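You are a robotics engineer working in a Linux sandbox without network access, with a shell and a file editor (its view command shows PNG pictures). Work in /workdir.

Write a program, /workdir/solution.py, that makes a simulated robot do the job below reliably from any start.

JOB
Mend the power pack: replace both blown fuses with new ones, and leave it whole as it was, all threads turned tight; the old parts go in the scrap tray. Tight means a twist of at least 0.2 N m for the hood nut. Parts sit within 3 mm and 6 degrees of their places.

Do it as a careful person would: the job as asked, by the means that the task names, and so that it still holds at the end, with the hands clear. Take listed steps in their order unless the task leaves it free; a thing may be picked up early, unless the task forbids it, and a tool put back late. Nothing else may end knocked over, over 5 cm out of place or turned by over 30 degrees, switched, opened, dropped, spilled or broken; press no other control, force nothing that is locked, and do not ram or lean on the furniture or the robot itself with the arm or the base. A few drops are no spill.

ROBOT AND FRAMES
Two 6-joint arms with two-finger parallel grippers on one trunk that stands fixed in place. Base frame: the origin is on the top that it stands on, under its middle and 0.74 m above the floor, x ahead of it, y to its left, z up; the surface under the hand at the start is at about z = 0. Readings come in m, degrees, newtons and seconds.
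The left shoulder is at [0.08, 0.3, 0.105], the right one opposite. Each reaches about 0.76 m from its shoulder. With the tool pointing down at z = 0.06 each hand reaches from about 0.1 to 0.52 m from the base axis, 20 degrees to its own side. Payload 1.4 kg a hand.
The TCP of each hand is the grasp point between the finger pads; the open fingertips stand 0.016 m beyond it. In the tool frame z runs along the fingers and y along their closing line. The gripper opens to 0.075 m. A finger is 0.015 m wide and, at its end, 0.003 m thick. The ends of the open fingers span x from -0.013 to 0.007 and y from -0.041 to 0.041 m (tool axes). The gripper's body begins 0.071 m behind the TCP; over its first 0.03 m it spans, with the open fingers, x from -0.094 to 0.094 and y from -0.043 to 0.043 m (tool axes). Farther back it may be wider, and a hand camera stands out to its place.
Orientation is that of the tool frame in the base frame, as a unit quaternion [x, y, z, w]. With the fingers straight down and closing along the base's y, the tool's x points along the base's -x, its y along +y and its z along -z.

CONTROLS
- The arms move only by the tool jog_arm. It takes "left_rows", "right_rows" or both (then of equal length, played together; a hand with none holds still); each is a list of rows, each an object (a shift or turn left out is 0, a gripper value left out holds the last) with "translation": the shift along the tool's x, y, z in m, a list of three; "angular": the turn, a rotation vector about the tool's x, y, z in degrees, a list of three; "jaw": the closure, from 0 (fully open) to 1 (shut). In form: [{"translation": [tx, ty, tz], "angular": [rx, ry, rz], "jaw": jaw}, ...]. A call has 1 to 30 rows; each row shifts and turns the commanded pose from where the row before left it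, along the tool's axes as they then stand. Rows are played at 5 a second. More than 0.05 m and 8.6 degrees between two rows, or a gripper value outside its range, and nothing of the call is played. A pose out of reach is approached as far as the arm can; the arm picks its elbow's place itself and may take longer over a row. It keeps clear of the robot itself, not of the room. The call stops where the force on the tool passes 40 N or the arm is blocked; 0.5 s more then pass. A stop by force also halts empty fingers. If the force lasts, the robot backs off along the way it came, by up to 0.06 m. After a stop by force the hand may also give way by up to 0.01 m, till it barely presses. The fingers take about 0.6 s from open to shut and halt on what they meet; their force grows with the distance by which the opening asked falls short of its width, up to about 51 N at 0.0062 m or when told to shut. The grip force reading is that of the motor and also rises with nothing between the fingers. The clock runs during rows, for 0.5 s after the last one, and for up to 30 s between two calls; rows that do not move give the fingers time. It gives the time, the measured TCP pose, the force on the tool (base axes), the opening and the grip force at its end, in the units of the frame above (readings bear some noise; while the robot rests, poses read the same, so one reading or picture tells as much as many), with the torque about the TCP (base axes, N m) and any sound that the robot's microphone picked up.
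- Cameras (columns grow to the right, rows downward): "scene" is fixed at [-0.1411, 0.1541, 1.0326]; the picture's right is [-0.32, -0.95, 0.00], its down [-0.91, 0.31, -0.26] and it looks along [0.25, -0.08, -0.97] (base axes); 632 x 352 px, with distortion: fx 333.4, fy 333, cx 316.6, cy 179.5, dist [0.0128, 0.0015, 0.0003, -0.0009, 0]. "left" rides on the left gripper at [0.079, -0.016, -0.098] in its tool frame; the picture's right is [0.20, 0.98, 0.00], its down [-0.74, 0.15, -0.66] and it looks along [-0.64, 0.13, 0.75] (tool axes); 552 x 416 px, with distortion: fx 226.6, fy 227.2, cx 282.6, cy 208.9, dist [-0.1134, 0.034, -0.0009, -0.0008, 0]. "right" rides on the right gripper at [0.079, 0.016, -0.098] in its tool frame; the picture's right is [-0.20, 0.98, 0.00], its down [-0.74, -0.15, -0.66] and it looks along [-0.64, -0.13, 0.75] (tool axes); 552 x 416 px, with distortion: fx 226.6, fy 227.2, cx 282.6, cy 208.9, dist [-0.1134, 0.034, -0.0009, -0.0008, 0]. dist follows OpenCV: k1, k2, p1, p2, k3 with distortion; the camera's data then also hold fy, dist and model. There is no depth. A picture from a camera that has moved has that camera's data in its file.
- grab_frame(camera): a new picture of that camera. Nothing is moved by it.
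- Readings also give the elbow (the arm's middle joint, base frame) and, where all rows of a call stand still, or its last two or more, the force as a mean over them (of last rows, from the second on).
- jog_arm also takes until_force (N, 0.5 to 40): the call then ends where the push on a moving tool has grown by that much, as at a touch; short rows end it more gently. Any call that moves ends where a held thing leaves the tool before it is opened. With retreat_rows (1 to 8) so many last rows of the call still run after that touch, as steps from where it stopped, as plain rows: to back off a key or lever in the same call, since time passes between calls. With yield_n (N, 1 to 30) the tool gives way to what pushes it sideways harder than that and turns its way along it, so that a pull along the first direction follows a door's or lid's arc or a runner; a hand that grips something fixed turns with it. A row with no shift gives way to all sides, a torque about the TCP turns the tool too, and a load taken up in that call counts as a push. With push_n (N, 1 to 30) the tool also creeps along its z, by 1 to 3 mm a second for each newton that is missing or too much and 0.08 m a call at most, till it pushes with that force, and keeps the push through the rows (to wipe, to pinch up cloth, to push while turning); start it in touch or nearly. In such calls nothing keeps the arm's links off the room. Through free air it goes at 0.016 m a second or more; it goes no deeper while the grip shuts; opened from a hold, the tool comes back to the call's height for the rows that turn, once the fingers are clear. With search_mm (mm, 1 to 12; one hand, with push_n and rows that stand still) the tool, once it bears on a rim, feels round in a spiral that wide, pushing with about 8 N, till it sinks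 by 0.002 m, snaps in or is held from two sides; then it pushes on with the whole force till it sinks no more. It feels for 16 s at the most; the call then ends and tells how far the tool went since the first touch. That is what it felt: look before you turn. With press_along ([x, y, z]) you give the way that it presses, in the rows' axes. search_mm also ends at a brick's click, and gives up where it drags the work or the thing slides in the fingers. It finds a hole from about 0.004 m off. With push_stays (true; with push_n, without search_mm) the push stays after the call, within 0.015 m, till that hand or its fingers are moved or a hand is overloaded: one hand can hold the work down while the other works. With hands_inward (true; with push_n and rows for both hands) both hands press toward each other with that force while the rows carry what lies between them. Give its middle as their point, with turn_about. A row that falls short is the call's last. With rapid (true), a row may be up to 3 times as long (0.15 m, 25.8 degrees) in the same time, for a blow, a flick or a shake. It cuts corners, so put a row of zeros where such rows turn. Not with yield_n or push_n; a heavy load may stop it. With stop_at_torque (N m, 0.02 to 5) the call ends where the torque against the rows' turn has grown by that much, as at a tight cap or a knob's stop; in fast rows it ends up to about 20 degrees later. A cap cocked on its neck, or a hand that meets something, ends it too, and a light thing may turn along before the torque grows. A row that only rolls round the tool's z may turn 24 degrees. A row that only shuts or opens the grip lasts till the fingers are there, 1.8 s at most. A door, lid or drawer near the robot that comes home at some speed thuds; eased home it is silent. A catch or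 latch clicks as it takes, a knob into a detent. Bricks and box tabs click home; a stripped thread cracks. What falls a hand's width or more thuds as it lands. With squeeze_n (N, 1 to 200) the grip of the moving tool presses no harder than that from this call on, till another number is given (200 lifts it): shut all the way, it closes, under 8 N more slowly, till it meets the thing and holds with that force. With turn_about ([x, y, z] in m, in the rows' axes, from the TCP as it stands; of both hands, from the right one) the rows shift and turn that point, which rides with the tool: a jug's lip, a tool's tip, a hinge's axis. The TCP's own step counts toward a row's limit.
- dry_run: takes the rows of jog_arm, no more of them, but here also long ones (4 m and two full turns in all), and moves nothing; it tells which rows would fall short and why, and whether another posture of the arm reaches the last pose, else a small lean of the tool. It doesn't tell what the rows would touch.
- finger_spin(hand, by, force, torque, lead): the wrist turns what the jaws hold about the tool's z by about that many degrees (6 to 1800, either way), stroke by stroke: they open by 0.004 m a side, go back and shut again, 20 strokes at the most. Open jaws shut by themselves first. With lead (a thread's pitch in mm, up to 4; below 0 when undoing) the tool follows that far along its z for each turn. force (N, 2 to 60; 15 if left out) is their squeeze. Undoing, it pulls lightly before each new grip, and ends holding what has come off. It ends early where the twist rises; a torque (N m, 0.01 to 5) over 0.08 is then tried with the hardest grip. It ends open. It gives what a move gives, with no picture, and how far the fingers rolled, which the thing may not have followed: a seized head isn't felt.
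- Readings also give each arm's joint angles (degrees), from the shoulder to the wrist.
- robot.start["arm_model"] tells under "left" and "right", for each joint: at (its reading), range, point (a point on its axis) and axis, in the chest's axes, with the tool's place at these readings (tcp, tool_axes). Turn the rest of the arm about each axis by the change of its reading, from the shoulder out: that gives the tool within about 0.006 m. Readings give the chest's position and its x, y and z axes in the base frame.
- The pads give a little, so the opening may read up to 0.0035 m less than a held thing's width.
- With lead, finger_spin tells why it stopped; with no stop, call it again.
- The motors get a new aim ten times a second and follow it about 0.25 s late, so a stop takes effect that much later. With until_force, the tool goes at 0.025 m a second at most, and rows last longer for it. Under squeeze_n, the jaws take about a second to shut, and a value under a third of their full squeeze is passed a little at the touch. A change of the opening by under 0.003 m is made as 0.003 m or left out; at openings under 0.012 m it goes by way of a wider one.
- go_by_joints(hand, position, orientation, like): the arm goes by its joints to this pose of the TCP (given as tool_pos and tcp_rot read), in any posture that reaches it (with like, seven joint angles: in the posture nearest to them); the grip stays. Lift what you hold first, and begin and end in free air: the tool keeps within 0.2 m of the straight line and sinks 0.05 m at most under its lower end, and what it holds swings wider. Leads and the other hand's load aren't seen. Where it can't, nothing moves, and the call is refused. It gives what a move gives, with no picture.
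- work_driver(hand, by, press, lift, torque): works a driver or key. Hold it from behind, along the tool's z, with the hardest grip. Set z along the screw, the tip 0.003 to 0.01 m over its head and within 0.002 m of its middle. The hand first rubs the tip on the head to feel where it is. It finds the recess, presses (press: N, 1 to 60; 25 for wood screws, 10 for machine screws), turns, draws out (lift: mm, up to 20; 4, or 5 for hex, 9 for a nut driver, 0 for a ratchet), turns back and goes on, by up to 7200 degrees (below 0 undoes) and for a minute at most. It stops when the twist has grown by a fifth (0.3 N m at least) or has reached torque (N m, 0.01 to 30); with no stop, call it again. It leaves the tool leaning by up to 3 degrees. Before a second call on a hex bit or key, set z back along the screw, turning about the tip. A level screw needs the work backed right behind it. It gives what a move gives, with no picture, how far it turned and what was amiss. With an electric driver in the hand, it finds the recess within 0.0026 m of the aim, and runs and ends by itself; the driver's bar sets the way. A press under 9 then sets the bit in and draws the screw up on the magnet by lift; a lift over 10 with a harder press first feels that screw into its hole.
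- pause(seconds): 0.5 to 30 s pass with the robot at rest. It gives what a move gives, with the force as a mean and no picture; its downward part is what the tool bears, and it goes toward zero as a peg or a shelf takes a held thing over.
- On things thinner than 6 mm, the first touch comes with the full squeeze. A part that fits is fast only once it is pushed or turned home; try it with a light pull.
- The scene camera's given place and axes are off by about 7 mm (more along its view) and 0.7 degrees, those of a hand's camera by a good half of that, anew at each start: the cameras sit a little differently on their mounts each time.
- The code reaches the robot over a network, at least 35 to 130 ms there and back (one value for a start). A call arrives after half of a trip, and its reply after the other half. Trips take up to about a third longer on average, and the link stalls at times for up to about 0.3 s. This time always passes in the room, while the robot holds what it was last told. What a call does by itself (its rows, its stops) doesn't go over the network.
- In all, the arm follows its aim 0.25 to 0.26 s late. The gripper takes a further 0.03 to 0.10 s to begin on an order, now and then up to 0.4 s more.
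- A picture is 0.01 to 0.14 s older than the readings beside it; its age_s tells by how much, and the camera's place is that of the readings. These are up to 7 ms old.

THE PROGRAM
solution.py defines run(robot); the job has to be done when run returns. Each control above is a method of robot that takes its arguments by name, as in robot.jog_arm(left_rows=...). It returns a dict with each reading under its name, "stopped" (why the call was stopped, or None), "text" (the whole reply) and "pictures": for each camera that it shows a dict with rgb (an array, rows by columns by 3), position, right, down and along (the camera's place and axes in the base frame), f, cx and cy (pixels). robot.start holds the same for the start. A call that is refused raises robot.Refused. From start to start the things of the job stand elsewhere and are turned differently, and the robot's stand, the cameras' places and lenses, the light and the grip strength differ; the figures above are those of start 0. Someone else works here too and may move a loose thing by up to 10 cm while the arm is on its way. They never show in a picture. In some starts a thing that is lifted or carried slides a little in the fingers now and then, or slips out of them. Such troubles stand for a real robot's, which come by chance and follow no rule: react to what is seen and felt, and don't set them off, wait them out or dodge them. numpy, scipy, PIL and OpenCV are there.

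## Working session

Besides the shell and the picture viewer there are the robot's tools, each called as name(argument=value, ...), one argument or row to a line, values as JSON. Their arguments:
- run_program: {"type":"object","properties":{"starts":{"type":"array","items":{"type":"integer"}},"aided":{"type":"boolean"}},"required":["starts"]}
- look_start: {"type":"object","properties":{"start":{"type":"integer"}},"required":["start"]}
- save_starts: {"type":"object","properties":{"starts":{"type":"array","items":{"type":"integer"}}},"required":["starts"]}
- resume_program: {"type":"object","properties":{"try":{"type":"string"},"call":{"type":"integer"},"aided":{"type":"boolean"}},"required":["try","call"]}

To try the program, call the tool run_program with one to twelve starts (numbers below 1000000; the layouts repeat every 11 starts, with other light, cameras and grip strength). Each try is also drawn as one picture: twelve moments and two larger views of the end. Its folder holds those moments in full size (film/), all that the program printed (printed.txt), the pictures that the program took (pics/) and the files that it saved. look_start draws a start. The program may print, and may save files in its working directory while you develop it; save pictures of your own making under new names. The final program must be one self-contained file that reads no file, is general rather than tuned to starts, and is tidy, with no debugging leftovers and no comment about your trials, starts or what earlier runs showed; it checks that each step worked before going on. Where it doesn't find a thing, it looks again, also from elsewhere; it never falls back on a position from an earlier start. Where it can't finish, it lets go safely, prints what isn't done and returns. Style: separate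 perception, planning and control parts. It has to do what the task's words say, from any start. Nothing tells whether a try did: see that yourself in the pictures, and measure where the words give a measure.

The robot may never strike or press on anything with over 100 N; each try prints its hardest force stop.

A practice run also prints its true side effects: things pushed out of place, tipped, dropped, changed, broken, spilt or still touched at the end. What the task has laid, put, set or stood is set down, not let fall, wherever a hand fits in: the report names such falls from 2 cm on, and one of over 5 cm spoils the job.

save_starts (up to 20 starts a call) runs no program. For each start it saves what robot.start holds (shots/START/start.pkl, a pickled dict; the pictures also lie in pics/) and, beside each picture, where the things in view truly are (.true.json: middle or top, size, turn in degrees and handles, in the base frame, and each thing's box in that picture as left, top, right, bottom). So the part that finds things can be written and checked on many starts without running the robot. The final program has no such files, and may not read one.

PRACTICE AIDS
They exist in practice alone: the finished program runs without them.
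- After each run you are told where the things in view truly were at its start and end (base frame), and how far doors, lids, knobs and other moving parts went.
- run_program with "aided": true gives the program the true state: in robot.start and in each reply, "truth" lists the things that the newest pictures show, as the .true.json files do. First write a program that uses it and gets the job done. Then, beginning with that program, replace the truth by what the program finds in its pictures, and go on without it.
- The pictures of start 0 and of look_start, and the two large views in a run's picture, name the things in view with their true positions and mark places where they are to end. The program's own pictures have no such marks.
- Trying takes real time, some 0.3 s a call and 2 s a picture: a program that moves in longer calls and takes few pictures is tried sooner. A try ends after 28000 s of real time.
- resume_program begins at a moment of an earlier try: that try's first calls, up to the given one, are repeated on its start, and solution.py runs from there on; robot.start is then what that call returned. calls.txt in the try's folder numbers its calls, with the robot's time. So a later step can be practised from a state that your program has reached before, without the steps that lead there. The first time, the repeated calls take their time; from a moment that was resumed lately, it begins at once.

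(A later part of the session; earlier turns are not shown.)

```bash
cd /workdir && sed -n 1,350p src/p2_perception.py
```

```text
# ======================================================================================
# Perception: from pictures to poses
# ======================================================================================

def stated_camera_pose(picture):
    axes = np.stack([picture["right"], picture["down"], picture["along"]], 1)
    return frame(picture["position"], Rotation.from_matrix(axes).as_matrix())


@functools.cache
def pixel_rays(shape, lens, distortion):
    """The line of sight of each pixel in the camera's frame, as three rows."""
    pixels = np.indices(shape, np.float32)[::-1].reshape(2, -1).T
    ideal = cv2.undistortPoints(pixels[:, None].copy(), np.reshape(lens, (3, 3)), np.array(distortion))[:, 0]
    return np.vstack([ideal.T, np.ones(len(ideal), np.float32)])


class View:
    """A picture and the pose of its camera. `blocked` marks where something known hides the view."""

    def __init__(self, picture, pose, tint=1.0):
        self.rgb = np.minimum(picture["rgb"] / tint, 255).astype(np.float32)
        self.pose = pose
        self.lens = np.array([[picture["f"], 0, picture["cx"]], [0, picture["fy"], picture["cy"]], [0, 0, 1]])
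        self.distortion = np.asarray(picture["dist"], float)
        self.blocked = np.zeros(self.rgb.shape[:2], np.uint8)

    @property
    def eye(self):
        return self.pose[:3, 3]

    def block(self, parts):
        rays = pixel_rays(self.blocked.shape, tuple(self.lens.ravel()), tuple(self.distortion))
        for corners in parts:
            faces = ConvexHull(np.vstack([np.zeros(3), apply(inverse(self.pose), corners)])).equations
            through_eye = faces[np.abs(faces[:, 3]) < 1e-9, :3].astype(np.float32)
            self.blocked |= (through_eye @ rays < 0).all(0).reshape(self.blocked.shape)
        self.blocked = cv2.dilate(self.blocked, np.ones((3, 3), np.uint8))

    def behind(self, parts):
        """A copy of the view that has these convex parts blocked as well."""
        view = copy.copy(self)
        view.blocked = self.blocked.copy()
        view.block(parts)
        return view

    def project(self, points):
        seen = (points - self.eye) @ self.pose[:3, :3]
        x, y = (np.clip(seen[..., i] / np.maximum(seen[..., 2], 1e-4), -4, 4) for i in (0, 1))
        k1, k2, p1, p2, k3 = self.distortion
        r2 = x * x + y * y
        gain = 1 + r2 * (k1 + r2 * (k2 + r2 * k3))
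        bent = np.stack([x * gain + 2 * p1 * x * y + p2 * (r2 + 2 * x * x),
                         y * gain + p1 * (r2 + 2 * y * y) + 2 * p2 * x * y], -1)
        return bent * np.diag(self.lens)[:2] + self.lens[:2, 2]

    def at_height(self, point, height):
        """Where the line of sight through a point is at this height."""
        return self.eye + (point - self.eye) * (height - self.eye[2]) / (point[2] - self.eye[2])

    def sees(self, pixels):
        return sample(self.blocked, pixels, outside=1) == 0

    def smooth(self, sigma=0.5):
        return cv2.GaussianBlur(self.rgb, (0, 0), sigma)


def sample(image, pixels, outside=np.nan):
    return map_coordinates(image, [pixels[..., 1], pixels[..., 0]], order=1, cval=outside, output=float)


class Plan:
    """A level grid of cells over a rectangle, on which views are laid out as seen from above."""

    def __init__(self, low, high, height, step):
        self.step = step
        xs, ys = (np.arange(a, b + step / 2, step) for a, b in zip(low[:2], high[:2]))
        self.points = np.stack([*np.meshgrid(xs, ys), np.full((len(ys), len(xs)), height)], -1)

    @classmethod
    def around(cls, point, radius, step):
        return cls(point - radius, point + radius, point[2], step)

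    def lay_out(self, view):
        """The view's colour at each cell, and whether the cell is seen at all."""
        pixels = view.project(self.points).astype(np.float32)
        rgb = cv2.remap(view.rgb, pixels, None, cv2.INTER_LINEAR, borderMode=cv2.BORDER_REPLICATE)
        hidden = cv2.remap(view.blocked, pixels, None, cv2.INTER_NEAREST, borderValue=1)
        return rgb, hidden == 0

    def match(self, evidence, inside, arounds, radius, yaws=(0,), scales=(1.0,)):
        """Places for a shape, the best first: where the evidence inside it exceeds that in each area around it.

        `inside` and the `arounds` tell for points (x, y) of the shape's frame whether they count.
        Yields the score, the pose and the scale."""
        reach = int(radius / self.step)
        across, along = np.mgrid[-reach:reach + 1, -reach:reach + 1][::-1] * self.step
        evidence = evidence.astype(np.float32)
        variants = list(itertools.product(yaws, scales))
        best, chosen = np.full(evidence.shape, -np.inf, np.float32), np.zeros(evidence.shape, int)
        for index, (yaw, scale) in enumerate(variants):
            cos, sin, _ = heading(yaw) / scale
            x, y = across * cos + along * sin, along * cos - across * sin
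            inner = inside(x, y)
            kernels = (inner / inner.sum() - outer / outer.sum() for outer in (around(x, y) & ~inner for around in arounds))
            scores = np.min([cv2.filter2D(evidence, -1, kernel.astype(np.float32), borderType=cv2.BORDER_CONSTANT)
                             for kernel in kernels], 0)
            chosen[scores > best] = index
            best = np.maximum(best, scores)
        while True:
            cell = np.unravel_index(best.argmax(), best.shape)
            yaw, scale = variants[chosen[cell]]
            yield best[cell], level(self.points[cell], yaw), scale
            cv2.circle(best, (int(cell[1]), int(cell[0])), reach // 2, -1e9, -1)


def rectangle(half_x, half_y, at_x=0.0, at_y=0.0):
    return lambda x, y: (np.abs(x - at_x) < half_x) & (np.abs(y - at_y) < half_y)


def ring(inner, outer):
    return lambda x, y: (np.hypot(x, y) >= inner) & (np.hypot(x, y) < outer)


def ramp(values, low, high):
    return np.clip((values - low) / (high - low), 0, 1)


# ---- fitting a model's edges to a picture --------------------------------------------

def edge(start, end, count, darker):
    """Samples of a straight edge: each a point, the edge's direction and the way to its darker side."""
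    start, end = np.asarray(start, float), np.asarray(end, float)
    return np.array([[start + (end - start) * (i + 0.5) / count, unit(end - start), darker] for i in range(count)])


def project_edges(view, edges, pose):
    """The edge samples in the picture, with normals that point to the darker side."""
    pixels = view.project(apply(pose, edges[:, 0]))
    along, darker = (view.project(apply(pose, edges[:, 0] + 1e-4 * edges[:, i])) - pixels for i in (1, 2))
    normals = unit(along)[:, ::-1] * [-1, 1]
    return pixels, normals * np.sign((darker * normals).sum(1))[:, None]


def trace(image, pixels, normals, reach):
    """Where a grey image falls, or a colour image changes, most steeply along each normal, and by how much a pixel."""
    offsets = np.arange(-reach - 1, reach + 1.01, 0.25)
    lines = pixels[:, None] + offsets[None, :, None] * normals[:, None]
    values = np.array([sample(channel, lines) for channel in np.atleast_3d(image).transpose(2, 0, 1)])
    falls, offsets = np.nan_to_num(values[..., :-4] - values[..., 4:]), offsets[2:-2]
    falls = falls[0] if image.ndim == 2 else np.linalg.norm(falls, axis=0)
    rows, peak = np.arange(len(pixels)), falls[:, 1:-1].argmax(1) + 1
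    height = falls[rows, peak]
    near = np.clip(peak[:, None] + np.arange(-4, 5), 0, len(offsets) - 1)
    weights = np.maximum(falls[rows[:, None], near] - 0.4 * height[:, None], 0)
    shift = (weights * offsets[near]).sum(1) / np.maximum(weights.sum(1), 1e-9)
    is_peak = (height >= falls[rows, peak - 1]) & (height >= falls[rows, peak + 1])
    return pixels + normals * shift[:, None], height * is_peak


def fit_edges(view, image, edges, guess, freedom, reaches, contrast, pivot=None, keep=None):
    """The pose near the guess at which the model's edges lie on the image's.

    `freedom` is how far the guess may be off along and about its own axes, turning about the pivot.
    Returns the pose and, for each edge sample, how many pixels from its place it was found."""
    centre = guess if pivot is None else frame(pivot, guess[:3, :3])
    freedom = np.asarray(freedom, float)

    def posed(change):
        shift, rotation = np.split(change * freedom, 2)
        return centre @ frame(shift, turn(rotation)) @ inverse(centre) @ guess

    def misses(change):
        return ((view.project(apply(posed(change), edges[:, 0])) - found) * normals).sum(1)

    def costs(change, scale):
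        """Edges that are far off count for little; the guess always counts."""
        miss = misses(change)[used] / scale
        return np.append(scale * np.sign(miss) * np.sqrt(np.log1p(miss ** 2)), 0.3 * change)

    change = np.zeros(6)
    for reach in reaches:
        pixels, normals = project_edges(view, edges, posed(change))
        found, strength = trace(image, pixels, normals, reach)
        used = (strength > contrast) & view.sees(found)
        if keep is not None:
            used &= keep(found, normals)
        change = least_squares(costs, change, args=(0.15 * reach + 0.1,), max_nfev=20).x
    return posed(change), np.where(used, np.abs(misses(change)), np.inf)


def hues(rgb):
    """Two channels that shade doesn't change, and the brightness."""
    red, green, blue = np.log(np.moveaxis(rgb, -1, 0) + 10)
    return np.stack([(red - blue) / 2, green - (red + blue) / 2, 0.3 * green], -1)


def edge_image(view, kind):
    """The channels in which a thing's outline shows best."""
    rgb = view.smooth()
    if kind == "nut":
        return (rgb[..., :1] - rgb[..., 2:]) / 200
    return rgb / 200 if kind == "blown fuse" else hues(rgb)  # a blown fuse's dark sides mirror the ground's hue


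def outline(view, corners, pose):
    """Edge samples around a convex shape, as the view sees it at this pose."""
    pixels = view.project(apply(pose, corners))
    hull = cv2.convexHull(pixels.astype(np.float32), returnPoints=False).ravel()
    return np.concatenate([edge(corners[a], corners[b], 1 + int(np.linalg.norm(pixels[a] - pixels[b]) / 2), corners.mean(0) - corners[a])
                           for a, b in zip(hull, np.roll(hull, 1))])


def fit_shape(view, kind, guess, freedom, reaches=(4, 3, 2, 1.5)):
    """The pose at which a thing fills its outline, and the share of the visible outline that bears it out."""
    edges = np.concatenate([outline(view, corners, guess) for corners in SHAPES[kind]])
    pose, misses = fit_edges(view, edge_image(view, kind), edges, guess, freedom, reaches, 0.025)
    visible = view.sees(view.project(apply(pose, edges[:, 0])))
    return pose, (misses < 0.8).sum() / max(visible.sum(), 0.5 * len(edges))


def best_fit(view, kind, guess, freedom, along=X, spread=(0, 0.003, -0.003, 0.006, -0.006)):
    """The best of the fits that begin at several points along one of the thing's axes."""
    return max((fit_shape(view, kind, guess @ frame(by * along), freedom) for by in spread), key=lambda fit: fit[1])


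# ---- the hand's own camera -----------------------------------------------------------

def finger_edges(opening, camera_y):
    """The fingers' outline as the hand's camera sees it."""
    lines = [((5.8, 0.5, 15.6), (6.4, 1.8, 15.6), 2, -Z), ((6.5, 3.3, 12.7), (6.4, 6.8, -6.8), 8, -Y),
             ((6.6, 10.8, -19.4), (6.4, 22.5, -47.1), 14, -Y), ((-9.6, -0.2, 10), (-48.7, 2.3, -32.5), 14, Y)]
    edges = []
    for side in (1, -1):
        mirror, jaw = np.array([1, side, 1]), side * (opening / 2 + 0.0004) * Y
        inner_face_shows = side * camera_y - opening / 2 < -0.012
        edges += [edge(mirror * start / 1e3 + jaw, mirror * end / 1e3 + jaw, count, mirror * darker)
                  for start, end, count, darker in lines[:4 if inner_face_shows else 3]]
    return np.concatenate(edges)


def calibrate_mount(picture, opening, stated):
    """The camera's pose in the tool frame, from where the fingers are in its picture."""
    view = View(picture, stated)
    image = view.smooth(0.6).max(2)
    edges = finger_edges(opening, stated[1, 3])
    _, normals = project_edges(view, edges, np.eye(4))
    shifts = lattice((-0.009, -0.009, -0.018), (0.009, 0.009, 0.018), (0.001, 0.001, 0.002)) @ stated[:3, :3].T
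    pixels = view.project(edges[None, :, 0] + shifts[:, None])
    outside, inside = (np.log(sample(image, pixels + side * 2.5 * normals, 0) + 40) for side in (-1, 1))
    guess = frame(shifts[np.clip(outside - inside, -0.3, 0.3).mean(1).argmax()])
    fingers, _ = fit_edges(view, image, edges, guess, [0.003] * 3 + [0.15] * 3, (4, 2, 2), 4, pivot=view.eye)
    return inverse(fingers) @ stated


def camera_tint(picture, opening, mount):
    """The camera's colour cast, from how the grey hand looks in its picture."""
    view = View(picture, mount)
    view.block(hand_parts(opening))
    hand = view.rgb[cv2.erode(view.blocked, np.ones((15, 15), np.uint8)) > 0]
    low, high = np.percentile(hand.sum(1), (20, 85))
    grey = hand[(hand.sum(1) > low) & (hand.sum(1) < high)].mean(0)
    return grey / grey.max()


# ---- the pack ------------------------------------------------------------------------

def slot_edges():
    near, far = SLOT_SPAN
    edges = []
    for x, side in itertools.product((np.arange(SLOTS) - SLOTS // 2) * SLOT_PITCH, (1, -1)):
        for flank in (1, -1):
            at = x + flank * SLOT_WIDTH / 2
            edges.append(edge((at, side * (near + 0.002), HOOD_TOP), (at, side * (far - 0.002), HOOD_TOP), 5, -flank * X))
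        for y, inward in ((side * near, side * Y), (side * far, -side * Y)):
            edges.append(edge((x - 0.001, y, HOOD_TOP), (x + 0.001, y, HOOD_TOP), 1, inward))
    return np.concatenate(edges)


def on_slots(x, y):
    in_row = (np.abs(x) < SLOTS * SLOT_PITCH / 2) & (np.abs(np.abs(y) - np.mean(SLOT_SPAN)) < np.ptp(SLOT_SPAN) / 2)
    return in_row & (np.abs((x + SLOT_PITCH / 2) % SLOT_PITCH - SLOT_PITCH / 2) < 0.0015)


def find_hood(view, guess, radius=0.03, turns=8):
    """The hood's pose by its two rows of slots, within this far and this many degrees of the guess."""
    plan = Plan.around(apply(guess, HOOD_TOP * Z), radius + 0.075, 0.0007)
    rgb, seen = plan.lay_out(view)
    blue = rgb[..., 2]
    filled = cv2.morphologyEx(blue, cv2.MORPH_CLOSE, cv2.getStructuringElement(cv2.MORPH_ELLIPSE, (9, 9)))
    grooves = np.clip((filled - blue) / (filled + 10), 0, 0.3) * seen
    yaws = yaw_of(guess) + np.arange(-turns, turns + 0.1, 2)
    _, top, scale = next(plan.match(grooves, on_slots, [rectangle(0.06, 0.056)], 0.09, yaws, np.arange(0.88, 1.13, 0.02)))
    top[:3, 3] = view.eye + (top[:3, 3] - view.eye) / scale
    image, edges = np.log(view.smooth()[..., 2] + 10), slot_edges()
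    pose, misses = fit_edges(view, image, edges, top @ frame(-HOOD_TOP * Z), [0.02] * 3 + [5] * 3,
                             (3, 3, 3, 2, 2, 1.5, 1.5), 0.08, pivot=top[:3, 3])
    visible = view.sees(view.project(apply(pose, edges[:, 0])))
    return pose if (misses < 0.5).sum() > max(70, 0.55 * visible.sum()) else None


def greenness(rgb):
    return (rgb[..., 1] - np.maximum(rgb[..., 0], rgb[..., 2])) / (rgb[..., 1] + 10)


def boardness(rgb):
    return ramp(greenness(rgb), 0.1, 0.25)


def rim_edges():
    """Where the open pack's green board meets its pale rim."""
    a, b = BOARD_HALF
    return np.concatenate([edge((0.003 - a, side * b, DECK), (a - 0.003, side * b, DECK), 50, -side * Y) for side in (1, -1)]
                          + [edge((side * a, 0.003 - b, DECK), (side * a, b - 0.003, DECK), 34, -side * X) for side in (1, -1)])


def clip_edges():
    """The tops of the four brass clips, each a U that opens toward the middle of its holder."""
    lines = [((22.7, 0.8), (22.7, 7.5), 4, X), ((19.5, 0), (19.5, 4.5), 3, -X), ((12, 8.3), (21.7, 8.3), 5, Y),
             ((12, 5.5), (18.5, 5.5), 4, -Y), ((11, 6.2), (11, 7.6), 1, -X)]
    mirrors = [np.array([x, y, 1]) for x in (1, -1) for y in (1, -1)]
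    return np.concatenate([edge(*(holder + mirror * (*point, 1.5) / 1e3 for point in (start, end)), count, mirror * darker)
                           for holder in HOLDERS for mirror in mirrors for start, end, count, darker in lines])


def find_board(view, guess):
    """The open pack's pose by the rim of its board and by its clips."""
    rgb, rim = view.smooth(), rim_edges()
    green, brass = greenness(rgb), brassiness(rgb)
    edges = np.concatenate([rim, clip_edges()])
    on_rim, along_pack = np.arange(len(edges)) < len(rim), np.abs(edges[:, 1, 0]) > 0.5

    def has_its_colour(pixels, normals):
        return np.where(on_rim, sample(green, pixels + 3.5 * normals, 0) > 0.12, sample(brass, pixels - 1.5 * normals, 0) > 0.3)

    pose, misses = fit_edges(view, 2 * rgb[..., 0] - rgb[..., 2], edges, guess, [0.003] * 3 + [0.15, 0.15, 0.6], (11, 7, 5, 3, 2, 2), 12,
                             pivot=view.eye, keep=has_its_colour)
    return pose if (misses[along_pack] < 0.6).sum() >= 25 and (misses[~along_pack] < 0.6).sum() >= 12 else None


def calibrate_joints(sightings, pack):
    """Sets the arms' joint offsets so that all sightings agree on one level pack; returns its pose.

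    A sighting is an arm's kinematics, its tool's pose as read and the tool's true pose in the pack's frame."""
    arms = list(dict.fromkeys(kinematics for kinematics, _, _ in sightings))
    usual = np.tile([1.0, 1.0, 1.0, 2.0, 2.0, 2.0], len(arms))

    def misses(unknowns):
        placed = level((*unknowns[:2], 0), unknowns[2])
        for kinematics, offsets in zip(arms, unknowns[3:].reshape(-1, 6)):
```

```bash
cd /workdir && sed -n 351,700p src/p2_perception.py
```

```text
            kinematics.offsets = offsets
        errors = [unknowns[3:] / usual]
        for kinematics, read, on_pack in sightings:
            believed, seen = kinematics.true_pose(read), placed @ on_pack
            errors += [(believed[:3, 3] - seen[:3, 3]) / 0.001, turn_between(seen, believed) / 0.35]
        return np.concatenate(errors)

    start = np.concatenate([pack[:2, 3], [yaw_of(pack)], np.zeros(len(usual))])
    best = least_squares(misses, start, x_scale=[0.01, 0.01, 1, *usual], loss="soft_l1").x
    misses(best)
    return level((*best[:2], 0), best[2])


# ---- the table -----------------------------------------------------------------------

def brassiness(rgb):
    red, green, blue = np.moveaxis(rgb, -1, 0) + 10
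    return ramp((green - blue) / green, 0.3, 0.45) * (red > 0.95 * green) * (red < 1.7 * green)


def redness(rgb):
    red, green, blue = np.moveaxis(rgb, -1, 0) + 10
    return ramp((red - green) / red, 0.1, 0.3) * ramp(blue / green, 0.72, 0.82)


def woodenness(rgb):
    red, green, blue = np.moveaxis(rgb, -1, 0) + 10
    return ramp((red - green) / red, 0.05, 0.12) * ramp((green - blue) / green, 0.12, 0.2)


def blueness(rgb):
    red, _, blue = np.moveaxis(rgb, -1, 0) + 10
    return ramp((blue - red) / blue, 0.1, 0.25)


def tableness(rgb):
    """How much a colour is that of the blue mat or of the green table top."""
    red, green, blue = np.moveaxis(rgb, -1, 0) + 10
    return np.maximum(blueness(rgb), ramp(1 - (red + blue) / (2 * green), 0.04, 0.1))


class TableMap:
    """The table as seen from above: for each cell the median colour of all views that show it."""

    def __init__(self, views):
        self.plan = Plan((-0.2, -0.6), (0.5, 0.6), 0.0, 0.003)
        layers = np.ma.array([np.ma.array(rgb, mask=np.dstack([~seen] * 3)) for rgb, seen in map(self.plan.lay_out, views)])
        self.rgb = np.ma.median(layers, axis=0).filled(0)
        bare = cv2.medianBlur((tableness(self.rgb) > 0.5).astype(np.uint8), 9)
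        self.bare_within = cv2.distanceTransform(np.pad(bare, 1), cv2.DIST_L2, 5)[1:-1, 1:-1] * self.plan.step

    def bare_around(self, points):
        """How far the table is bare around each point."""
        return sample(self.bare_within, (points - self.plan.points[0, 0])[..., :2] / self.plan.step, outside=0)

    def find_leaflet(self):
        """By the white margin along its foot."""
        white = (1 - tableness(self.rgb)) * ramp(self.rgb.min(2), 70, 120) - tableness(self.rgb)
        half = LEAFLET_WIDTH / 2
        score, pose, _ = next(self.plan.match(
            white, rectangle(half, 0.006, 0, 0.006), [lambda x, y: rectangle(half + 0.02, 0.016, 0, -0.004)(x, y)], 0.24, range(-150, -29, 2)))
        return pose if score > 0.8 else None


def find_slab(view, evidence, half, height, near, radius, blur=0.0):
    """The score and the pose (on the table) of the best rectangle of this colour and size in a view."""
    plan = Plan.around(np.append(near[:2], height), radius + half.max(), 0.002)
    rgb, seen = plan.lay_out(view)

    def border(x, y):
        return rectangle(*half + blur + 0.01)(x, y) & ~rectangle(*half + blur)(x, y)

    score, pose, _ = next(plan.match((2 * evidence(rgb) - 1) * seen, rectangle(*half), [border], 0.115, range(0, 180, 3)))
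    return score / 2, shifted(pose, -height * Z)


def find_tray(view):
    """The certainty and the pose of the scrap tray."""
    score, guess = find_slab(view, redness, TRAY_HALF, TRAY_RIM * 0.7, view.eye, 0.22, blur=0.005)
    pose, share = fit_shape(view, "tray", guess, ON_THE_LEVEL, reaches=(12, 8, 5, 3, 2)) if score > 0.4 else (guess, 0.0)
    return score * (1 + share) / 2, pose


# ---- small things --------------------------------------------------------------------

ON_THE_LEVEL = (0.004, 0.004, 0, 0, 0, 10)  # how a thing is free to move in a fit
SURE = 0.5  # the certainty from which a sighting of a nut or a fuse counts


def spot_nuts(view, centre, radius):
    """Likely nuts at the centre's height, as (score, pose)."""
    plan = Plan.around(centre, radius + NUT_RADIUS, 0.0015)
    rgb, seen = plan.lay_out(view)
    places = plan.match(brassiness(rgb) * seen, ring(0.005, NUT_RADIUS), [ring(0.018, 0.026)], 0.04)
    return [place[:2] for place in itertools.takewhile(lambda place: place[0] > 0.4, places)]


def spot_fuses(view, centre, radius):
    """Likely fuses at the centre's height, as (score, pose). They are greyer than their ground."""
    plan = Plan.around(centre, radius + FUSE_LENGTH / 2, 0.0015)
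    rgb, seen = plan.lay_out(view)
    ground = cv2.medianBlur(rgb.astype(np.uint8), 31).astype(np.float32)
    colour, ground_colour = (np.linalg.norm(hues(image)[..., :2] - (0.025, 0), axis=-1) for image in (rgb, ground))
    evidence = np.where(seen, ramp(1 - colour / np.maximum(ground_colour, 0.08), 0.25, 0.6), 0.2)
    flanks = [rectangle(0.016, 0.002, 0, side * 0.0095) for side in (1, -1)]
    ends = [rectangle(0.003, 0.005, side * 0.027) for side in (1, -1)]
    places = plan.match(evidence, rectangle(0.019, 0.004), flanks + ends, 0.036, range(0, 180, 10))
    return [place[:2] for place in itertools.takewhile(lambda place: place[0] > 0.3, places)]


def fuse_kind(view, pose):
    """A new fuse has a body that is brighter than its ground, a blown one a much darker one."""
    body = lattice((-0.006, -0.002, 0), (0.006, 0.002, 0), 0.001)
    ground = lattice((-0.02, -0.015, 0), (0.02, 0.015, 0), (0.002, 1, 1))
    body, ground = (np.median(sample(view.rgb.max(2), view.project(apply(pose, points)), 0)) for points in (body, ground))
    return "new fuse" if body > 1.05 * ground else "blown fuse" if body < 0.7 * ground else None


def fit_rims(view, guess):
    """A new fuse's pose, corrected along its length by the rims of its caps, and whether those show."""
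    eye = apply(inverse(guess), view.eye)
    near = np.sign(eye[0]) * X
    arc = np.array([turn(angle * X) @ unit(eye * [0, 1, 1]) * FUSE_RADIUS for angle in range(-45, 46, 10)])
    rims = np.array([arc - 0.0104 * near, arc + 0.0104 * near, arc + 0.0197 * near, 0.019 * near - arc])
    slides = np.arange(-0.008, 0.0081, 0.0001)
    before, after = (view.project(apply(guess, rims + (slides[:, None, None, None] + by) * X)) for by in (-0.0004, 0.0004))
    channels = np.log(view.smooth() + 10).transpose(2, 0, 1)
    steps = np.linalg.norm([sample(channel, before, 0) - sample(channel, after, 0) for channel in channels], axis=0)
    scores = np.sqrt(np.minimum(steps, 0.35).mean(2)).mean(1) ** 2
    best = (scores - 4 * np.abs(slides)).argmax()
    return (guess @ frame(slides[best] * X), True) if scores[best] > 0.14 else (guess, False)


def find_small(view, kind, centre, radius):
    """The nuts or fuses that lie at the centre's height, as (certainty, pose)."""
    if kind == "nut":
        fits = [(score, *fit_shape(view, kind, pose, ON_THE_LEVEL)) for score, pose in spot_nuts(view, centre, radius)[:6]]
    else:
        spotted = [(score, pose) for score, pose in spot_fuses(view, centre, radius) if fuse_kind(view, pose) == kind]
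        fits = [(score, *best_fit(view, kind, pose, ON_THE_LEVEL, spread=(0, 0.003, -0.003))) for score, pose in spotted[:6]]
    return [(score * share, fit_rims(view, pose)[0] if kind == "new fuse" else pose) for score, pose, share in fits]


def find_pack(views):
    """The closed pack, by a pair of nuts with the hood's slots between them."""
    nuts = [(score, pose[:3, 3], view) for view in views for score, pose in spot_nuts(view, np.append(view.eye[:2], STUD_TOP), 0.3)]
    span = np.linalg.norm(STUDS[1] - STUDS[0])
    pairs = [(a, b) for a, b in itertools.permutations(nuts, 2) if abs(np.linalg.norm(b[1] - a[1]) - span) < 0.04]
    pairs.sort(key=lambda pair: -2 * pair[0][0] - pair[1][0] - (pair[0][2] is pair[1][2]))
    for (_, a, view), (_, b, _) in pairs[:24]:
        hood = find_hood(view, level((*(a + span / 2 * unit(b - a))[:2], 0), np.degrees(np.arctan2(b[1] - a[1], b[0] - a[0]))))
        if hood is not None:
            return levelled(hood)
    return None


def clips_seen(view, pack):
    """How much brass there is where the open pack has its fuse clips."""
    clips = [holder + side * 0.015 * X + lattice((-0.005, -0.008, 0), (0.005, 0.008, 0), 0.001) for holder in HOLDERS for side in (1, -1)]
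    return sample(brassiness(view.rgb), view.project(apply(pack, np.vstack(clips))), 0).mean()


def shows_new_fuse(view, pose):
    """Whether the white body of a new fuse is at this pose."""
    body, ground = (view.project(apply(pose, lattice((-0.007, y - 0.001, z), (0.007, y + 0.001, z), 0.001)))
                    for y, z in ((0, 0), (0.02, DECK - pose[2, 3])))
    return np.median(sample(view.rgb.min(2), body, 0)) > 1.5 * np.median(sample(view.rgb.min(2), ground, 255))


# ---- what is where -------------------------------------------------------------------


@dataclass(eq=False)
class Thing:
    kind: str  # "nut", "hood", "blown fuse" or "new fuse"
    pose: np.ndarray = field(default_factory=frame)
    place: str = None  # "pack" (mounted), "hand" or the surface that it lies on; None while that isn't known
    seat: np.ndarray = field(default_factory=frame)  # where it is mounted, in the pack's frame
    tried: list = field(default_factory=list)  # the arms and yaws of the grasps that haven't got it
    spots: list = field(default_factory=list)  # where it has been set down


@dataclass
class World:
    """What is known of the table. The fixtures are poses, or None while they haven't been seen."""
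    pack: np.ndarray = None
    tray: np.ndarray = None
    rest: np.ndarray = None
    leaflet: np.ndarray = None  # at the middle of its front foot, with y toward its back
    table: TableMap = None
    things: list = field(default_factory=list)

    def all(self, kind):
        return [thing for thing in self.things if thing.kind == kind]

    @property
    def hood(self):
        return self.all("hood")[0]

    def obstacles(self, without=(), floor=0.0):
        """All that a hand working on a surface at this height has to keep off."""
        found = FURNITURE + FOOT_PLATES
        if self.pack is not None:
            found += [block(self.pack, PACK_HALF, 0, DECK), box(self.pack, (-0.064, 0.018, 0), (0.08, 0.052, 0.084))]
            found += [block(self.pack @ frame(stud), (0.004, 0.004), -0.06, 0) for stud in STUDS]
            found += [block(self.pack @ frame(holder), (0.022, 0.008), -0.02, 0.002) for holder in HOLDERS]
        if self.tray is not None:
            for axis, side in itertools.product((0, 1), (1, -1)):
                wall = TRAY_HALF.copy()
                wall[axis] = 0.003
                found.append(block(self.tray @ frame(np.eye(3)[axis] * side * (TRAY_HALF[axis] - 0.003)), wall, 0, TRAY_RIM))
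        if self.rest is not None:
            found += [block(self.rest @ frame(cradle), (0.003, 0.01), 0, REST_TOP) for cradle in CRADLES]
            if floor < REST_BASE / 2:
                found.append(block(self.rest, REST_HALF, 0, REST_BASE))
        if self.leaflet is not None:
            board, half = self.leaflet @ frame(rotation=turn(-LEAFLET_LEAN * X)), LEAFLET_WIDTH / 2 + 0.012
            found.append(box(board, (-half, -0.008, 0), (half, 0.2, LEAFLET_LENGTH)))
        return found + [part for thing in self.things if thing.place and thing not in without for part in boxes_of(thing)]

    def screens(self, height=0.0):
        """The corners of all that is tall enough to hide things lying at this height."""
        ball = unit(lattice((-1, -1, -1), (1, 1, 1), 1))
        rods = [np.vstack([start + radius * ball, end + radius * ball]) for start, end, radius in TRUNK]
        small = self.all("nut") + self.all("new fuse") + self.all("blown fuse")
        parts = rods + [corners_of(obstacle) for obstacle in self.obstacles(small)]
        return [np.maximum(corners, (-np.inf, -np.inf, height)) for corners in parts if corners[:, 2].max() > height + 0.03]

    def surfaces(self):
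        """Where a loose thing can lie, as {name: (pose, half size)}, the highest first."""
        hood = self.hood
        tops = {"hood": (hood.pose if hood.place in ("pack", "table") else None, HOOD_TOP, PACK_HALF),
                "board": (self.pack if hood.place != "pack" else None, DECK, BOARD_HALF - 0.003),
                "rest": (self.rest, REST_BASE, REST_HALF), "tray": (self.tray, TRAY_FLOOR, TRAY_HALF),
                "table": (TABLE_MIDDLE, 0.0, TABLE_HALF)}
        return {name: (shifted(pose, height * Z), half) for name, (pose, height, half) in tops.items() if pose is not None}

    def locate(self, view, kind, near, radius):
        """The nuts or fuses that a view shows within this radius of a pose, as (certainty, pose, surface)."""
        surfaces = {name: (shifted(top, HEIGHT_AT_REST[kind] * Z), half) for name, (top, half) in self.surfaces().items()}

        def surface_under(pose):
            return next((name for name, (top, half) in surfaces.items() if (np.abs((inverse(top) @ pose)[:2, 3]) < half).all()), None)

        found = []
        for name, (top, half) in surfaces.items():
            size = np.linalg.norm(half)
            if apart(top, near) < radius + size:
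                centre, reach = (top, size) if size < radius else (levelled(near, top[2, 3]), radius)
                seen = find_small(view.behind(self.screens(top[2, 3] - HEIGHT_AT_REST[kind])), kind, centre[:3, 3], reach)
                found += [(certainty, pose, name) for certainty, pose in seen
                          if surface_under(pose) == name and apart(pose, near) < radius]
        return found

    def sees(self, thing, views, radius=None):
        """Notes where these views show a loose thing, if they do: anywhere, or within a radius of where it was."""
        if thing.kind == "hood":
            return self.sees_loose_hood(views[0])
        others = [other.pose for other in self.all(thing.kind) if other is not thing and other.place]
        found = []
        for view in views:
            for certainty, pose, surface in self.locate(view, thing.kind, thing.pose if radius else view.pose, radius or 0.28):
                expected = thing.place is not None and apart(pose, thing.pose) < 0.006
                if certainty + 0.23 * expected > SURE and all(apart(frame(view.at_height(pose[:3, 3], other[2, 3])), other) > 0.014 for other in others):
                    found.append((certainty + 0.3 * expected, pose, surface))
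        if not found:
            return False
        _, pose, thing.place = max(found, key=lambda entry: entry[0])
        thing.pose = level(pose[:3, 3], yaw_of(thing.pose)) if thing.kind == "nut" else aligned(pose, thing.pose)
        for stud in STUDS if thing.kind == "nut" else ():
            if thing.place in ("hood", "board") and apart(pose, self.pack @ frame(stud)) < 0.01:
                thing.pose, thing.place = levelled(self.pack @ frame(stud), NUT_FREE), "pack"
        return True

    def hides(self, view, thing):
        """Whether something tall stands between the camera and where a thing is thought to be."""
        view = view.behind(self.screens(thing.pose[2, 3] - HEIGHT_AT_REST[thing.kind]))
        return thing.kind != "hood" and view.sees(view.project(corners_of(boxes_of(thing)[0]))).mean() < 0.7

    def sees_loose_hood(self, view):
        """Notes whether the hood lies on the table, has fallen back into its seat or is askew on top of something."""
        hood, on_table = self.hood, HEIGHT_AT_REST["hood"]
        heights = (hood.pose[2, 3],) if hood.place else (on_table, on_table / 2, 0.0)
        sought = (find_hood(view, levelled(hood.pose, height), *reach) for reach in ((0.03, 8), (0.16, 46)) for height in heights)
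        pose = next((pose for pose in sought if pose is not None), None)
        if pose is None:
            return False
        if tilt_of(pose) < 5 and pose[2, 3] < on_table + 0.01:
            hood.pose, hood.place = levelled(pose, on_table), "table"
        elif tilt_of(pose) < 3 and apart(pose, self.pack) < 0.012 and abs(pose[2, 3]) < 0.007:
            self.mount(hood, hood.seat)
        else:
            hood.pose, hood.place = pose, "askew"
        return True

    def sees_tray(self, views):
        """Notes where these views show the tray, if they do. What lies in it has moved with it."""
        certainty, tray = max((find_tray(view.behind(self.screens())) for view in views), key=lambda found: found[0])
        if certainty < 0.5:
            return False
        if self.tray is not None:
            tray = aligned(tray, self.tray)
            self.move_things(("tray",), tray @ inverse(self.tray))
        self.tray = tray
        return True

    def sight_pack(self, view, far=False):
        """The pack's pose in this view, by its hood or its board, or None. It is sought near where it was, or farther off."""
        view = view.behind([corners_of(boxes_of(thing)[0]) for thing in self.things if thing.place == "hand"])
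        if self.hood.place == "pack":
            pose = find_hood(view, self.pack, *((0.14, 46) if far else (0.02, 4)))
        else:
            _, guess = find_slab(view, boardness, BOARD_HALF, DECK, self.pack[:3, 3], 0.12) if far else (None, self.pack)
            pose = find_board(view, aligned(guess, self.pack))
        if pose is not None:
            self.move_things(("pack", "board"), levelled(pose) @ inverse(self.pack))
            self.pack = levelled(pose)
        return pose

    def move_things(self, places, motion):
        for thing in self.things:
            if thing.place in places:
                thing.pose = motion @ thing.pose

    def mount(self, thing, seat):
        thing.seat, thing.pose, thing.place = seat, self.pack @ seat, "pack"

    def turn_pack_round(self):
        """The pack's front is where its back was taken to be."""
        self.pack = self.pack @ HALF_TURN
        for thing in self.things:
            thing.seat = HALF_TURN @ thing.seat

    def free_seats(self, seats, but):
        """Those of these places on the pack that no other thing is mounted in."""
        taken = [thing.pose for thing in self.things if thing.place == "pack" and thing not in (but, self.hood)]
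        return [seat for seat in seats if all(apart(self.pack @ seat, pose) > 0.02 for pose in taken)]
```

```bash
cd /workdir && cat src/p3_planning.py
```

```text
# ======================================================================================
# Planning: which grasp to take, where to set things down and which way to go
# ======================================================================================

TRAVEL_HEIGHTS = (0.11, 0.15, 0.175, 0.2, 0.24)
JOINT_SLACK = 4.0
ROOM = 0.02  # the distance that a way should keep from everything


@functools.cache
def hand_points(opening):
    """Points over the hand, in the tool frame."""
    outlines = [finger_outline(z, opening) for z in (FINGERTIP, 0.006, -0.004, -0.014, -0.025, -0.035, -0.05)]
    finger = np.vstack([np.vstack([outline, (outline + np.roll(outline, 1, 0)) / 2]) for outline in outlines])
    half = opening / 2 + 0.02
    return np.vstack([finger, finger * [1, -1, 1],
                      lattice((-0.094, -half, -0.055), (0.007, half, -0.055), 0.013),  # the fingers' slides
                      lattice((-0.094, -0.043, -0.071), (0.007, 0.043, -0.071), 0.015),  # the body
                      lattice((0.07, -0.03, -0.122), (0.097, 0.03, -0.095), 0.03),  # the camera
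                      lattice((-0.07, -0.025, -0.22), (-0.018, 0.025, -0.1), 0.052)])  # the wrist


def underside(thing):
    """Points over the underside of a thing, in its own frame."""
    to_box, half = boxes_of(Thing(thing.kind))[0]
    return apply(inverse(to_box), lattice(-half, half * [1, 1, -1], 0.013))


WRIST_MOTOR = lattice((0.04, -0.025, -0.025), (0.1, 0.025, 0.025), 0.06)
UPPER_ARM_RADIUS, TRUNK_MARGIN = 0.048, 0.006


def rooms_at(kinematics, poses, points, obstacles):
    """For each tool pose, the hand's distance from each obstacle and from each part of the robot itself."""
    def hand(joints):
        shoulders, elbows, wrists, tools = zip(*map(kinematics.skeleton, joints))
        cloud = np.array([np.vstack([apply(tool, points), apply(wrist, WRIST_MOTOR)]) for tool, wrist in zip(tools, wrists)])
        return cloud, np.array(shoulders)[:, None], np.array(elbows)[:, None]

    true = np.array([kinematics.joints(pose) for pose in poses])
    cloud = hand(true)[0]
    rooms = [*distances_to(cloud, obstacles), *(distance_to_rod(cloud, *rod) - TRUNK_MARGIN for rod in TRUNK)]
    # The robot guards itself by its readings. Those are known exactly, so a third of the room will do.
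    cloud, shoulders, elbows = hand(true - kinematics.offsets)
    rooms += [3 * distance_to_rod(cloud, *rod) for rod in (*TRUNK, (shoulders, elbows, UPPER_ARM_RADIUS))]
    return np.min(rooms, axis=2).T


def within_reach(kinematics, pose):
    """The pose with the fingers leant outward by as little as the joints need, or None."""
    across = heading(kinematics.bearing(pose) - 90)
    leant = (turned(pose, lean * across) for lean in range(0, 41, 4))
    return next((candidate for candidate in leant if kinematics.slack(candidate) >= JOINT_SLACK), None)


def joint_line(kinematics, first, last, step=0.03):
    """Poses from just after one set of joint angles up to another, along which all joints move evenly."""
    count = 1 + int(np.abs(last - first).max() / 10)
    while True:
        poses = [kinematics.forward(q) for q in np.linspace(first, last, count + 1)]
        longest = max(max(np.linalg.norm(b[:3, 3] - a[:3, 3]) / step, np.linalg.norm(turn_between(a, b)) / 7.7)
                      for a, b in zip(poses, poses[1:]))
        if longest <= 1:
            return poses[1:]
        count = int(count * longest) + 1


class WayFinder:
    """Finds ways for a hand that keep `room` from each obstacle, or as much as it has at the start or the goal."""

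    JOINT_WEIGHTS = np.array([2, 2, 2, 1, 1, 0.7])
    chance = np.random.default_rng(0)

    def __init__(self, kinematics, start, goal, points, obstacles, room):
        self.kinematics, self.start, self.goal = kinematics, start, goal
        self.rooms = functools.partial(rooms_at, kinematics, points=points, obstacles=obstacles)
        self.needed = np.minimum(room, self.rooms([start, goal]).min(0) - 0.001)
        self.step = 0.01 + room

    def ways(self):
        """The plain ways first, then detours."""
        yield from (way for way in self.plain_ways() if self.free_part(way) == len(way))
        while way := self.detour():
            yield way

    def line(self, first, last):
        return joint_line(self.kinematics, first, last, self.step)

    def free_part(self, poses):
        """How many of these poses have room before the first that hasn't."""
        for first in range(0, len(poses), 8):
            tight = (self.rooms(poses[first:first + 8]) < self.needed).any(1)
            if tight.any():
                return first + tight.argmax()
        return len(poses)

    def lifted(self, pose, height):
        return pose if pose[2, 3] >= height else within_reach(self.kinematics, shifted(pose, (height - pose[2, 3]) * Z))

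    def plain_ways(self):
        """Ways up, across and down."""
        kinematics, start, goal = self.kinematics, self.start, self.goal
        lowest = min(start[2, 3], goal[2, 3])
        for height in [lowest] + [height for height in TRAVEL_HEIGHTS if height > lowest + 0.005]:
            first, last = self.lifted(start, height), self.lifted(goal, height)
            if first is not None and last is not None:
                yield ((straight_line(start, first, self.step) if first is not start else [])
                       + self.line(kinematics.joints(first), kinematics.joints(last))
                       + (straight_line(last, goal, self.step) if last is not goal else []))

    def random_posture(self):
        kinematics, ends = self.kinematics, (self.start, self.goal)
        bearings = sorted(map(kinematics.bearing, ends))
        radius = max(0.26, *(apart(end, frame(kinematics.base)) for end in ends))
        height = min(TRAVEL_HEIGHTS[0], *(end[2, 3] for end in ends))
        while True:
            place = self.chance.uniform((0.13, bearings[0] - 15, height), (radius, bearings[1] + 15, TRAVEL_HEIGHTS[-1]))
            pose = within_reach(kinematics, pointing_down(kinematics.polar(*place), place[1] + self.chance.uniform(-110, 110)))
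            if pose is not None:
                return kinematics.joints(pose)

    def grow(self, tree, target):
        """Extends a tree, a list of chains of postures from its root, toward a posture as far as there is room."""
        tips = np.array([chain[-1] for chain in tree])
        chain = tree[np.linalg.norm((tips - target) * self.JOINT_WEIGHTS, axis=1).argmin()]
        poses = self.line(chain[-1], target)
        postures = np.linspace(chain[-1], target, len(poses) + 1)[1:1 + self.free_part(poses)]
        tree += [chain + [posture] for posture in postures[::-2]]
        return chain + list(postures[-1:])

    def detour(self):
        """Grows a tree from either end till the two meet, then cuts the corners. None if they don't meet."""
        ends = (self.start, self.goal)
        trees = [[[self.kinematics.joints(end)]] for end in ends]
        for (tree, end), height in itertools.product(zip(trees, ends), TRAVEL_HEIGHTS):
            if (above := self.lifted(end, height)) is not None:
                self.grow(tree, self.kinematics.joints(above))
        for leading in [0, 1] * 90:
            chains = {leading: self.grow(trees[leading], self.random_posture())}
            chains[1 - leading] = self.grow(trees[1 - leading], chains[leading][-1])
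            if np.allclose(chains[0][-1], chains[1][-1]):
                corners, way = chains[0] + chains[1][-2::-1], []
                while len(corners) > 1:
                    lines = ((index, self.line(corners[0], corners[index])) for index in range(len(corners) - 1, 0, -1))
                    index, line = next((index, line) for index, line in lines if index == 1 or self.free_part(line) == len(line))
                    corners, way = corners[index:], way + line
                return way
        return None


def backed_off(kinematics, tool, distance):
    """The pose this far back along the fingers."""
    return within_reach(kinematics, tool @ frame(-distance * Z))


def room_to_work(kinematics, tool, points, obstacles):
    """The room that the hand has at a pose and on the last of its way there; -1 if it is out of reach."""
    if kinematics.slack(tool) < JOINT_SLACK + 2:
        return -1.0
    approach = [tool] + [backed_off(kinematics, tool, distance) for distance in (0.025, 0.05)]
    return -1.0 if any(pose is None for pose in approach) else rooms_at(kinematics, approach, points, obstacles).min()


HOOD_LEAN = 16  # without it the wrist couldn't lift the hood clear of the studs
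HOOD_GRIP_HEIGHT = HANDLE_TOP - 0.005


@dataclass(frozen=True)
class Grasp:
    """How the hand stands to a thing: turned about the vertical, leant about the jaws' line and rolled across it."""
    width: float  # of the thing between the pads
    gap: float  # beside each open finger
    yaw: float
    lean: float = 0.0
    roll: float = 0.0
    offset: float = 0.0  # of the fingers from the thing's middle, away from the hand's camera

    @property
    def opening(self):
        return self.width + 2 * self.gap

    @property
    def standoff(self):
        """How much higher than planned the hand stops when its lower fingertip meets the surface."""
        return (self.opening / 2 + 0.0025) * np.sin(np.radians(abs(self.roll)))

    def tool(self, thing):
        """The tool's pose for this grasp of the thing where it is."""
        yaw = yaw_of(thing.pose) + self.yaw
        rotation = turn(yaw * Z) @ turn(self.roll * X) @ turn(-self.lean * Y) @ FINGERS_DOWN
        if thing.kind == "hood":
            return frame(apply(thing.pose, HOOD_GRIP_HEIGHT * Z), rotation) @ frame(0.004 * X)
        between_pads = np.array([-0.001 + 0.007 * np.sin(np.radians(self.lean)), 0, FINGERTIP - HEIGHT_AT_REST[thing.kind]])
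        return frame(thing.pose[:3, 3] + self.offset * heading(yaw) - rotation @ between_pads, rotation)

    def hold(self, thing, tool):
        """The thing's pose in the tool frame once the fingers have shut on it; its x or y points to the hand's camera."""
        seen = inverse(tool) @ thing.pose
        pitch = np.degrees(np.arctan2(-seen[0, 2], -seen[2, 2]))
        spin = 0 if thing.kind == "nut" else 90 * round(self.yaw / 90) % (360 if thing.kind == "hood" else 180)
        flip = 180 * (thing.kind == "hood")
        return frame(seen[:3, 3] * [1, 0, 1], turn(pitch * Y) @ turn(180 * X) @ turn((flip - spin) * Z))

    def is_square(self, kind):
        """Whether the thing can be mounted straight from this grasp."""
        if kind == "hood":
            return self.lean == HOOD_LEAN and self.yaw == 0
        return self.lean == self.offset == 0 and (kind == "nut" or self.yaw % 180 == 0 and abs(self.roll) <= 10)


HOOD_GRASP = Grasp(HANDLE_WIDTH, 0.012, 0, HOOD_LEAN)
REGRASP_COST = 20  # of a grasp after which the thing has to be set down and taken again


def grasp_choices(kind):
    leans, rolls = (0, 10, -10, 20, -20, 30, -30, 40), (0, 10, -10, 20, -20)
    if kind == "hood":
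        return [replace(HOOD_GRASP, yaw=yaw, lean=lean * HOOD_LEAN) for yaw in (0, 180) for lean in (-1, 0, 1, 2)]
    if kind == "nut":
        return [Grasp(2 * NUT_RADIUS, 0.008, yaw, lean) for yaw in range(0, 360, 20) for lean in leans]
    ways = [(0.007, 0, 0), (0.004, 0, 0), (0.008, 18, 0), (0.008, -18, 0)] + [(0.006, 0, by) for by in (-0.014, -0.007, 0.007, 0.014)]
    across = [Grasp(2 * FUSE_RADIUS, gap, flip + askew, lean, roll, offset)
              for flip in (0, 180) for lean in leans for roll in rolls for gap, askew, offset in ways]
    return across + [Grasp(FUSE_LENGTH, 0.005, yaw, lean, 0, offset)
                     for yaw in (90, 270) for lean in (*leans, 45) for offset in (0, 0.003, 0.0055, -0.0055, -0.008)]


def is_screened(thing, tool, obstacles):
    """Whether an obstacle hides a thing from the camera of a hand that comes down to this pose."""
    sight = np.linspace(thing.pose[:3, 3], apply(tool, CAMERA - 0.03 * Z), 16)
    return distance_to(sight[2:], obstacles).min() < 0.004


def grasp_cost(kinematics, thing, grasp, obstacles):
    """How poor a grasp is. Where things are isn't known exactly, so one that seems to graze something is a last resort."""
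    tool = grasp.tool(thing)
    room = room_to_work(kinematics, tool, hand_points(grasp.opening), obstacles)
    if room < -0.004:
        return np.inf
    q = kinematics.joints(tool)
    askew = 0 if thing.kind == "nut" else abs(wrapped(grasp.yaw, 90))
    cramped = 60 * max(0.0, 1 - room / 0.012) + 1e4 * max(0.0, 0.001 - room) + 5e3 * max(0.0, 0.007 - grasp.gap)
    crooked = 0.3 * abs(grasp.lean) + 0.7 * abs(grasp.roll) + 0.6 * askew + 1e3 * abs(grasp.offset)
    strained = 0.05 * abs(q[5]) + 2 * max(0.0, q[2] - 146) + 800 * max(0.0, apart(tool, frame(kinematics.base)) - 0.26) ** 2
    blind = thing.kind != "hood" and is_screened(thing, tool, obstacles)
    return cramped + crooked + strained + 40 * blind + REGRASP_COST * (not grasp.is_square(thing.kind))


def plan_grasps(world, thing, arms):
    """The possible ways to take a loose thing, as (cost, kinematics, grasp)."""
    obstacles = world.obstacles(without=[thing], floor=thing.pose[2, 3] - HEIGHT_AT_REST[thing.kind])
    plans = [(grasp_cost(kinematics, thing, grasp, obstacles), kinematics, grasp)
             for kinematics in arms for grasp in grasp_choices(thing.kind)]
    return [plan for plan in plans if plan[0] < np.inf]


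def facing(kinematics, pose):
    """The pose, or the same turned half round, whichever has its x toward the arm's foot."""
    return aligned(pose, level((0, 0, 0), kinematics.bearing(pose) + 180))


def plan_set_downs(world, kinematics, thing, hold, opening, places):
    """Tool poses that put the held thing at one of these (cost, pose) places, the best first."""
    points, obstacles = hand_points(opening), world.obstacles(without=[thing])
    ranked = []
    for cost, place in places:
        tool = place @ inverse(hold)
        tool = shifted(tool, -min(0.0, apply(tool, points)[:, 2].min() - place[2, 3] + HEIGHT_AT_REST[thing.kind]) * Z)
        room = room_to_work(kinematics, tool, points, obstacles)
        if room > 0:
            ranked.append((cost + 60 * max(0.0, 1 - room / ROOM) + 0.1 * abs(kinematics.joints(tool)[5]), tool))
    return [tool for _, tool in sorted(ranked, key=lambda entry: entry[0])]


def table_places(world, thing, giver, taker, keep_free=()):
    """Places on the table where one arm can put a thing and another, or the same, can take it squarely, as (cost, pose)."""
    spots = lattice((-0.06, -0.56, HEIGHT_AT_REST[thing.kind]), (0.4, 0.4, HEIGHT_AT_REST[thing.kind]), 0.02)
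    radii = np.array([np.linalg.norm((spots - kinematics.base)[:, :2], axis=1) for kinematics in {giver, taker}])
    near = (radii.max(0) < 0.4) & (radii.min(0) > 0.14)
    spots = spots[near]
    away = [np.linalg.norm((spots - pose[:3, 3])[:, :2], axis=1) for pose in (thing.pose, *thing.spots)]
    costs = 2000 * ((radii[:, near] - 0.21) ** 2).sum(0) + 50 * away[0] + 40 * sum(distance < 0.05 for distance in away[1:])
    obstacles, places = world.obstacles(without=[thing]) + list(keep_free), []
    for yaw in range(0, 360, 30):
        footprints = spots[:, None] + apply(level((0, 0, 0), yaw), underside(thing))
        inland = (TABLE_HALF - np.abs(footprints - TABLE_MIDDLE[:3, 3])[..., :2]).min(-1)
        clear = np.min([distance_to(footprints, obstacles), distance_to_rod(footprints, *TRUNK[0]), inland], axis=(0, 2))
        bare = np.minimum(world.table.bare_around(footprints).min(1), clear)
        crowding = 100 * np.maximum(1 - bare / 0.08, 0) ** 2 + 150 * (bare < 0.01)
        places += [(cost, level(spot, yaw)) for cost, spot in zip((costs + crowding)[clear > 0.01], spots[clear > 0.01])]
    square = [grasp for grasp in grasp_choices(thing.kind) if grasp.is_square(thing.kind) and not grasp.roll]
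    good = ((cost, pose) for cost, pose in sorted(places, key=lambda place: place[0])
            if any(grasp_cost(taker, Thing(thing.kind, pose), grasp, obstacles) < REGRASP_COST for grasp in square))
    return list(itertools.islice(good, 240))


def tray_places(world, thing):
    """Places in the tray for a blown fuse, as (cost, pose)."""
    obstacles = world.obstacles(without=[thing])
    poses = [world.tray @ level((x, 0, TRAY_FLOOR + FUSE_RADIUS), yaw) for x in (-0.022, 0, 0.022) for yaw in range(0, 360, 30)]
    clearances = [distance_to(apply(pose, FUSE_SHAPE[0]), obstacles).min() for pose in poses]
    off_centre = [10 * (apart(pose, world.tray) < 0.01) for pose in poses]
    return [(cost + 40 * max(0.0, 1 - clear / ROOM), pose) for cost, clear, pose in zip(off_centre, clearances, poses) if clear > 0.004]


def yaw_over_stud(kinematics, pack, stud):
    """A yaw of the hand askew to the pack, at which its camera sees the hood's slots past the fingers."""
    bearing = kinematics.bearing(stud)
    return bearing + wrapped(yaw_of(pack) + 45 - bearing, 90)


def stroke_range(kinematics, nut):
    """The lowest and the highest yaw to which the hand can turn about a nut at this point."""
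    middle = kinematics.bearing(frame(nut))

    def fits(yaw):
        return kinematics.slack(pointing_down(nut + 0.015 * Z, yaw)) > JOINT_SLACK

    return [middle + side * next(by for by in range(0, 121, 5) if by == 120 or not fits(middle + side * (by + 10))) for side in (-1, 1)]


# ---- where to look from --------------------------------------------------------------

LOOKOUT_HEIGHT = 0.16
HOME = (-15, 0.2, 0)  # the bearing toward the other arm, the radius and the hand's spin
TOUR = [HOME, (30, 0.21, 0), (105, 0.18, -65), (70, 0.21, 0), (70, 0.21, 90)]


def station(kinematics, bearing, radius, spin):
    sign = kinematics.sign
    return within_reach(kinematics, pointing_down(kinematics.polar(radius, -sign * bearing, LOOKOUT_HEIGHT), -sign * (bearing + spin)))


def pack_lookouts(kinematics, pack):
    """Poses over the nearer half of the pack that differ as much as they can."""
    stud = min((apply(pack, stud) for stud in STUDS), key=lambda point: np.linalg.norm(point - kinematics.base))
    for share, spin in ((0.5, 65), (1, 0), (0.5, -65)):
        at = levelled(shifted(pack, share * (stud - pack[:3, 3])), LOOKOUT_HEIGHT)
        yield within_reach(kinematics, pointing_down(at[:3, 3], kinematics.bearing(at) - kinematics.sign * spin))


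def lookouts(arms, near):
    """(kinematics, pose) pairs from which to search the table, beginning near a pose."""
    rings = [(bearing, 0.19) for bearing in range(-60, 136, 32)] + [(bearing, 0.29) for bearing in range(36, 111, 24)]
    pairs = [(kinematics, station(kinematics, bearing, radius, spin))
             for kinematics in arms for bearing, radius in rings for spin in (0, -75, 75)]
    pairs = [(kinematics, pose) for kinematics, pose in pairs if pose is not None]
    chosen = []
    while pairs:  # a pose like one that was used already comes later
        costs = [apart(pose, near) + 0.1 * sum(apart(pose, used) < 0.03 for _, used in chosen)
                 + 0.05 * (bool(chosen) and kinematics is not chosen[-1][0]) for kinematics, pose in pairs]
        chosen.append(pairs.pop(int(np.argmin(costs))))
        yield chosen[-1]
```

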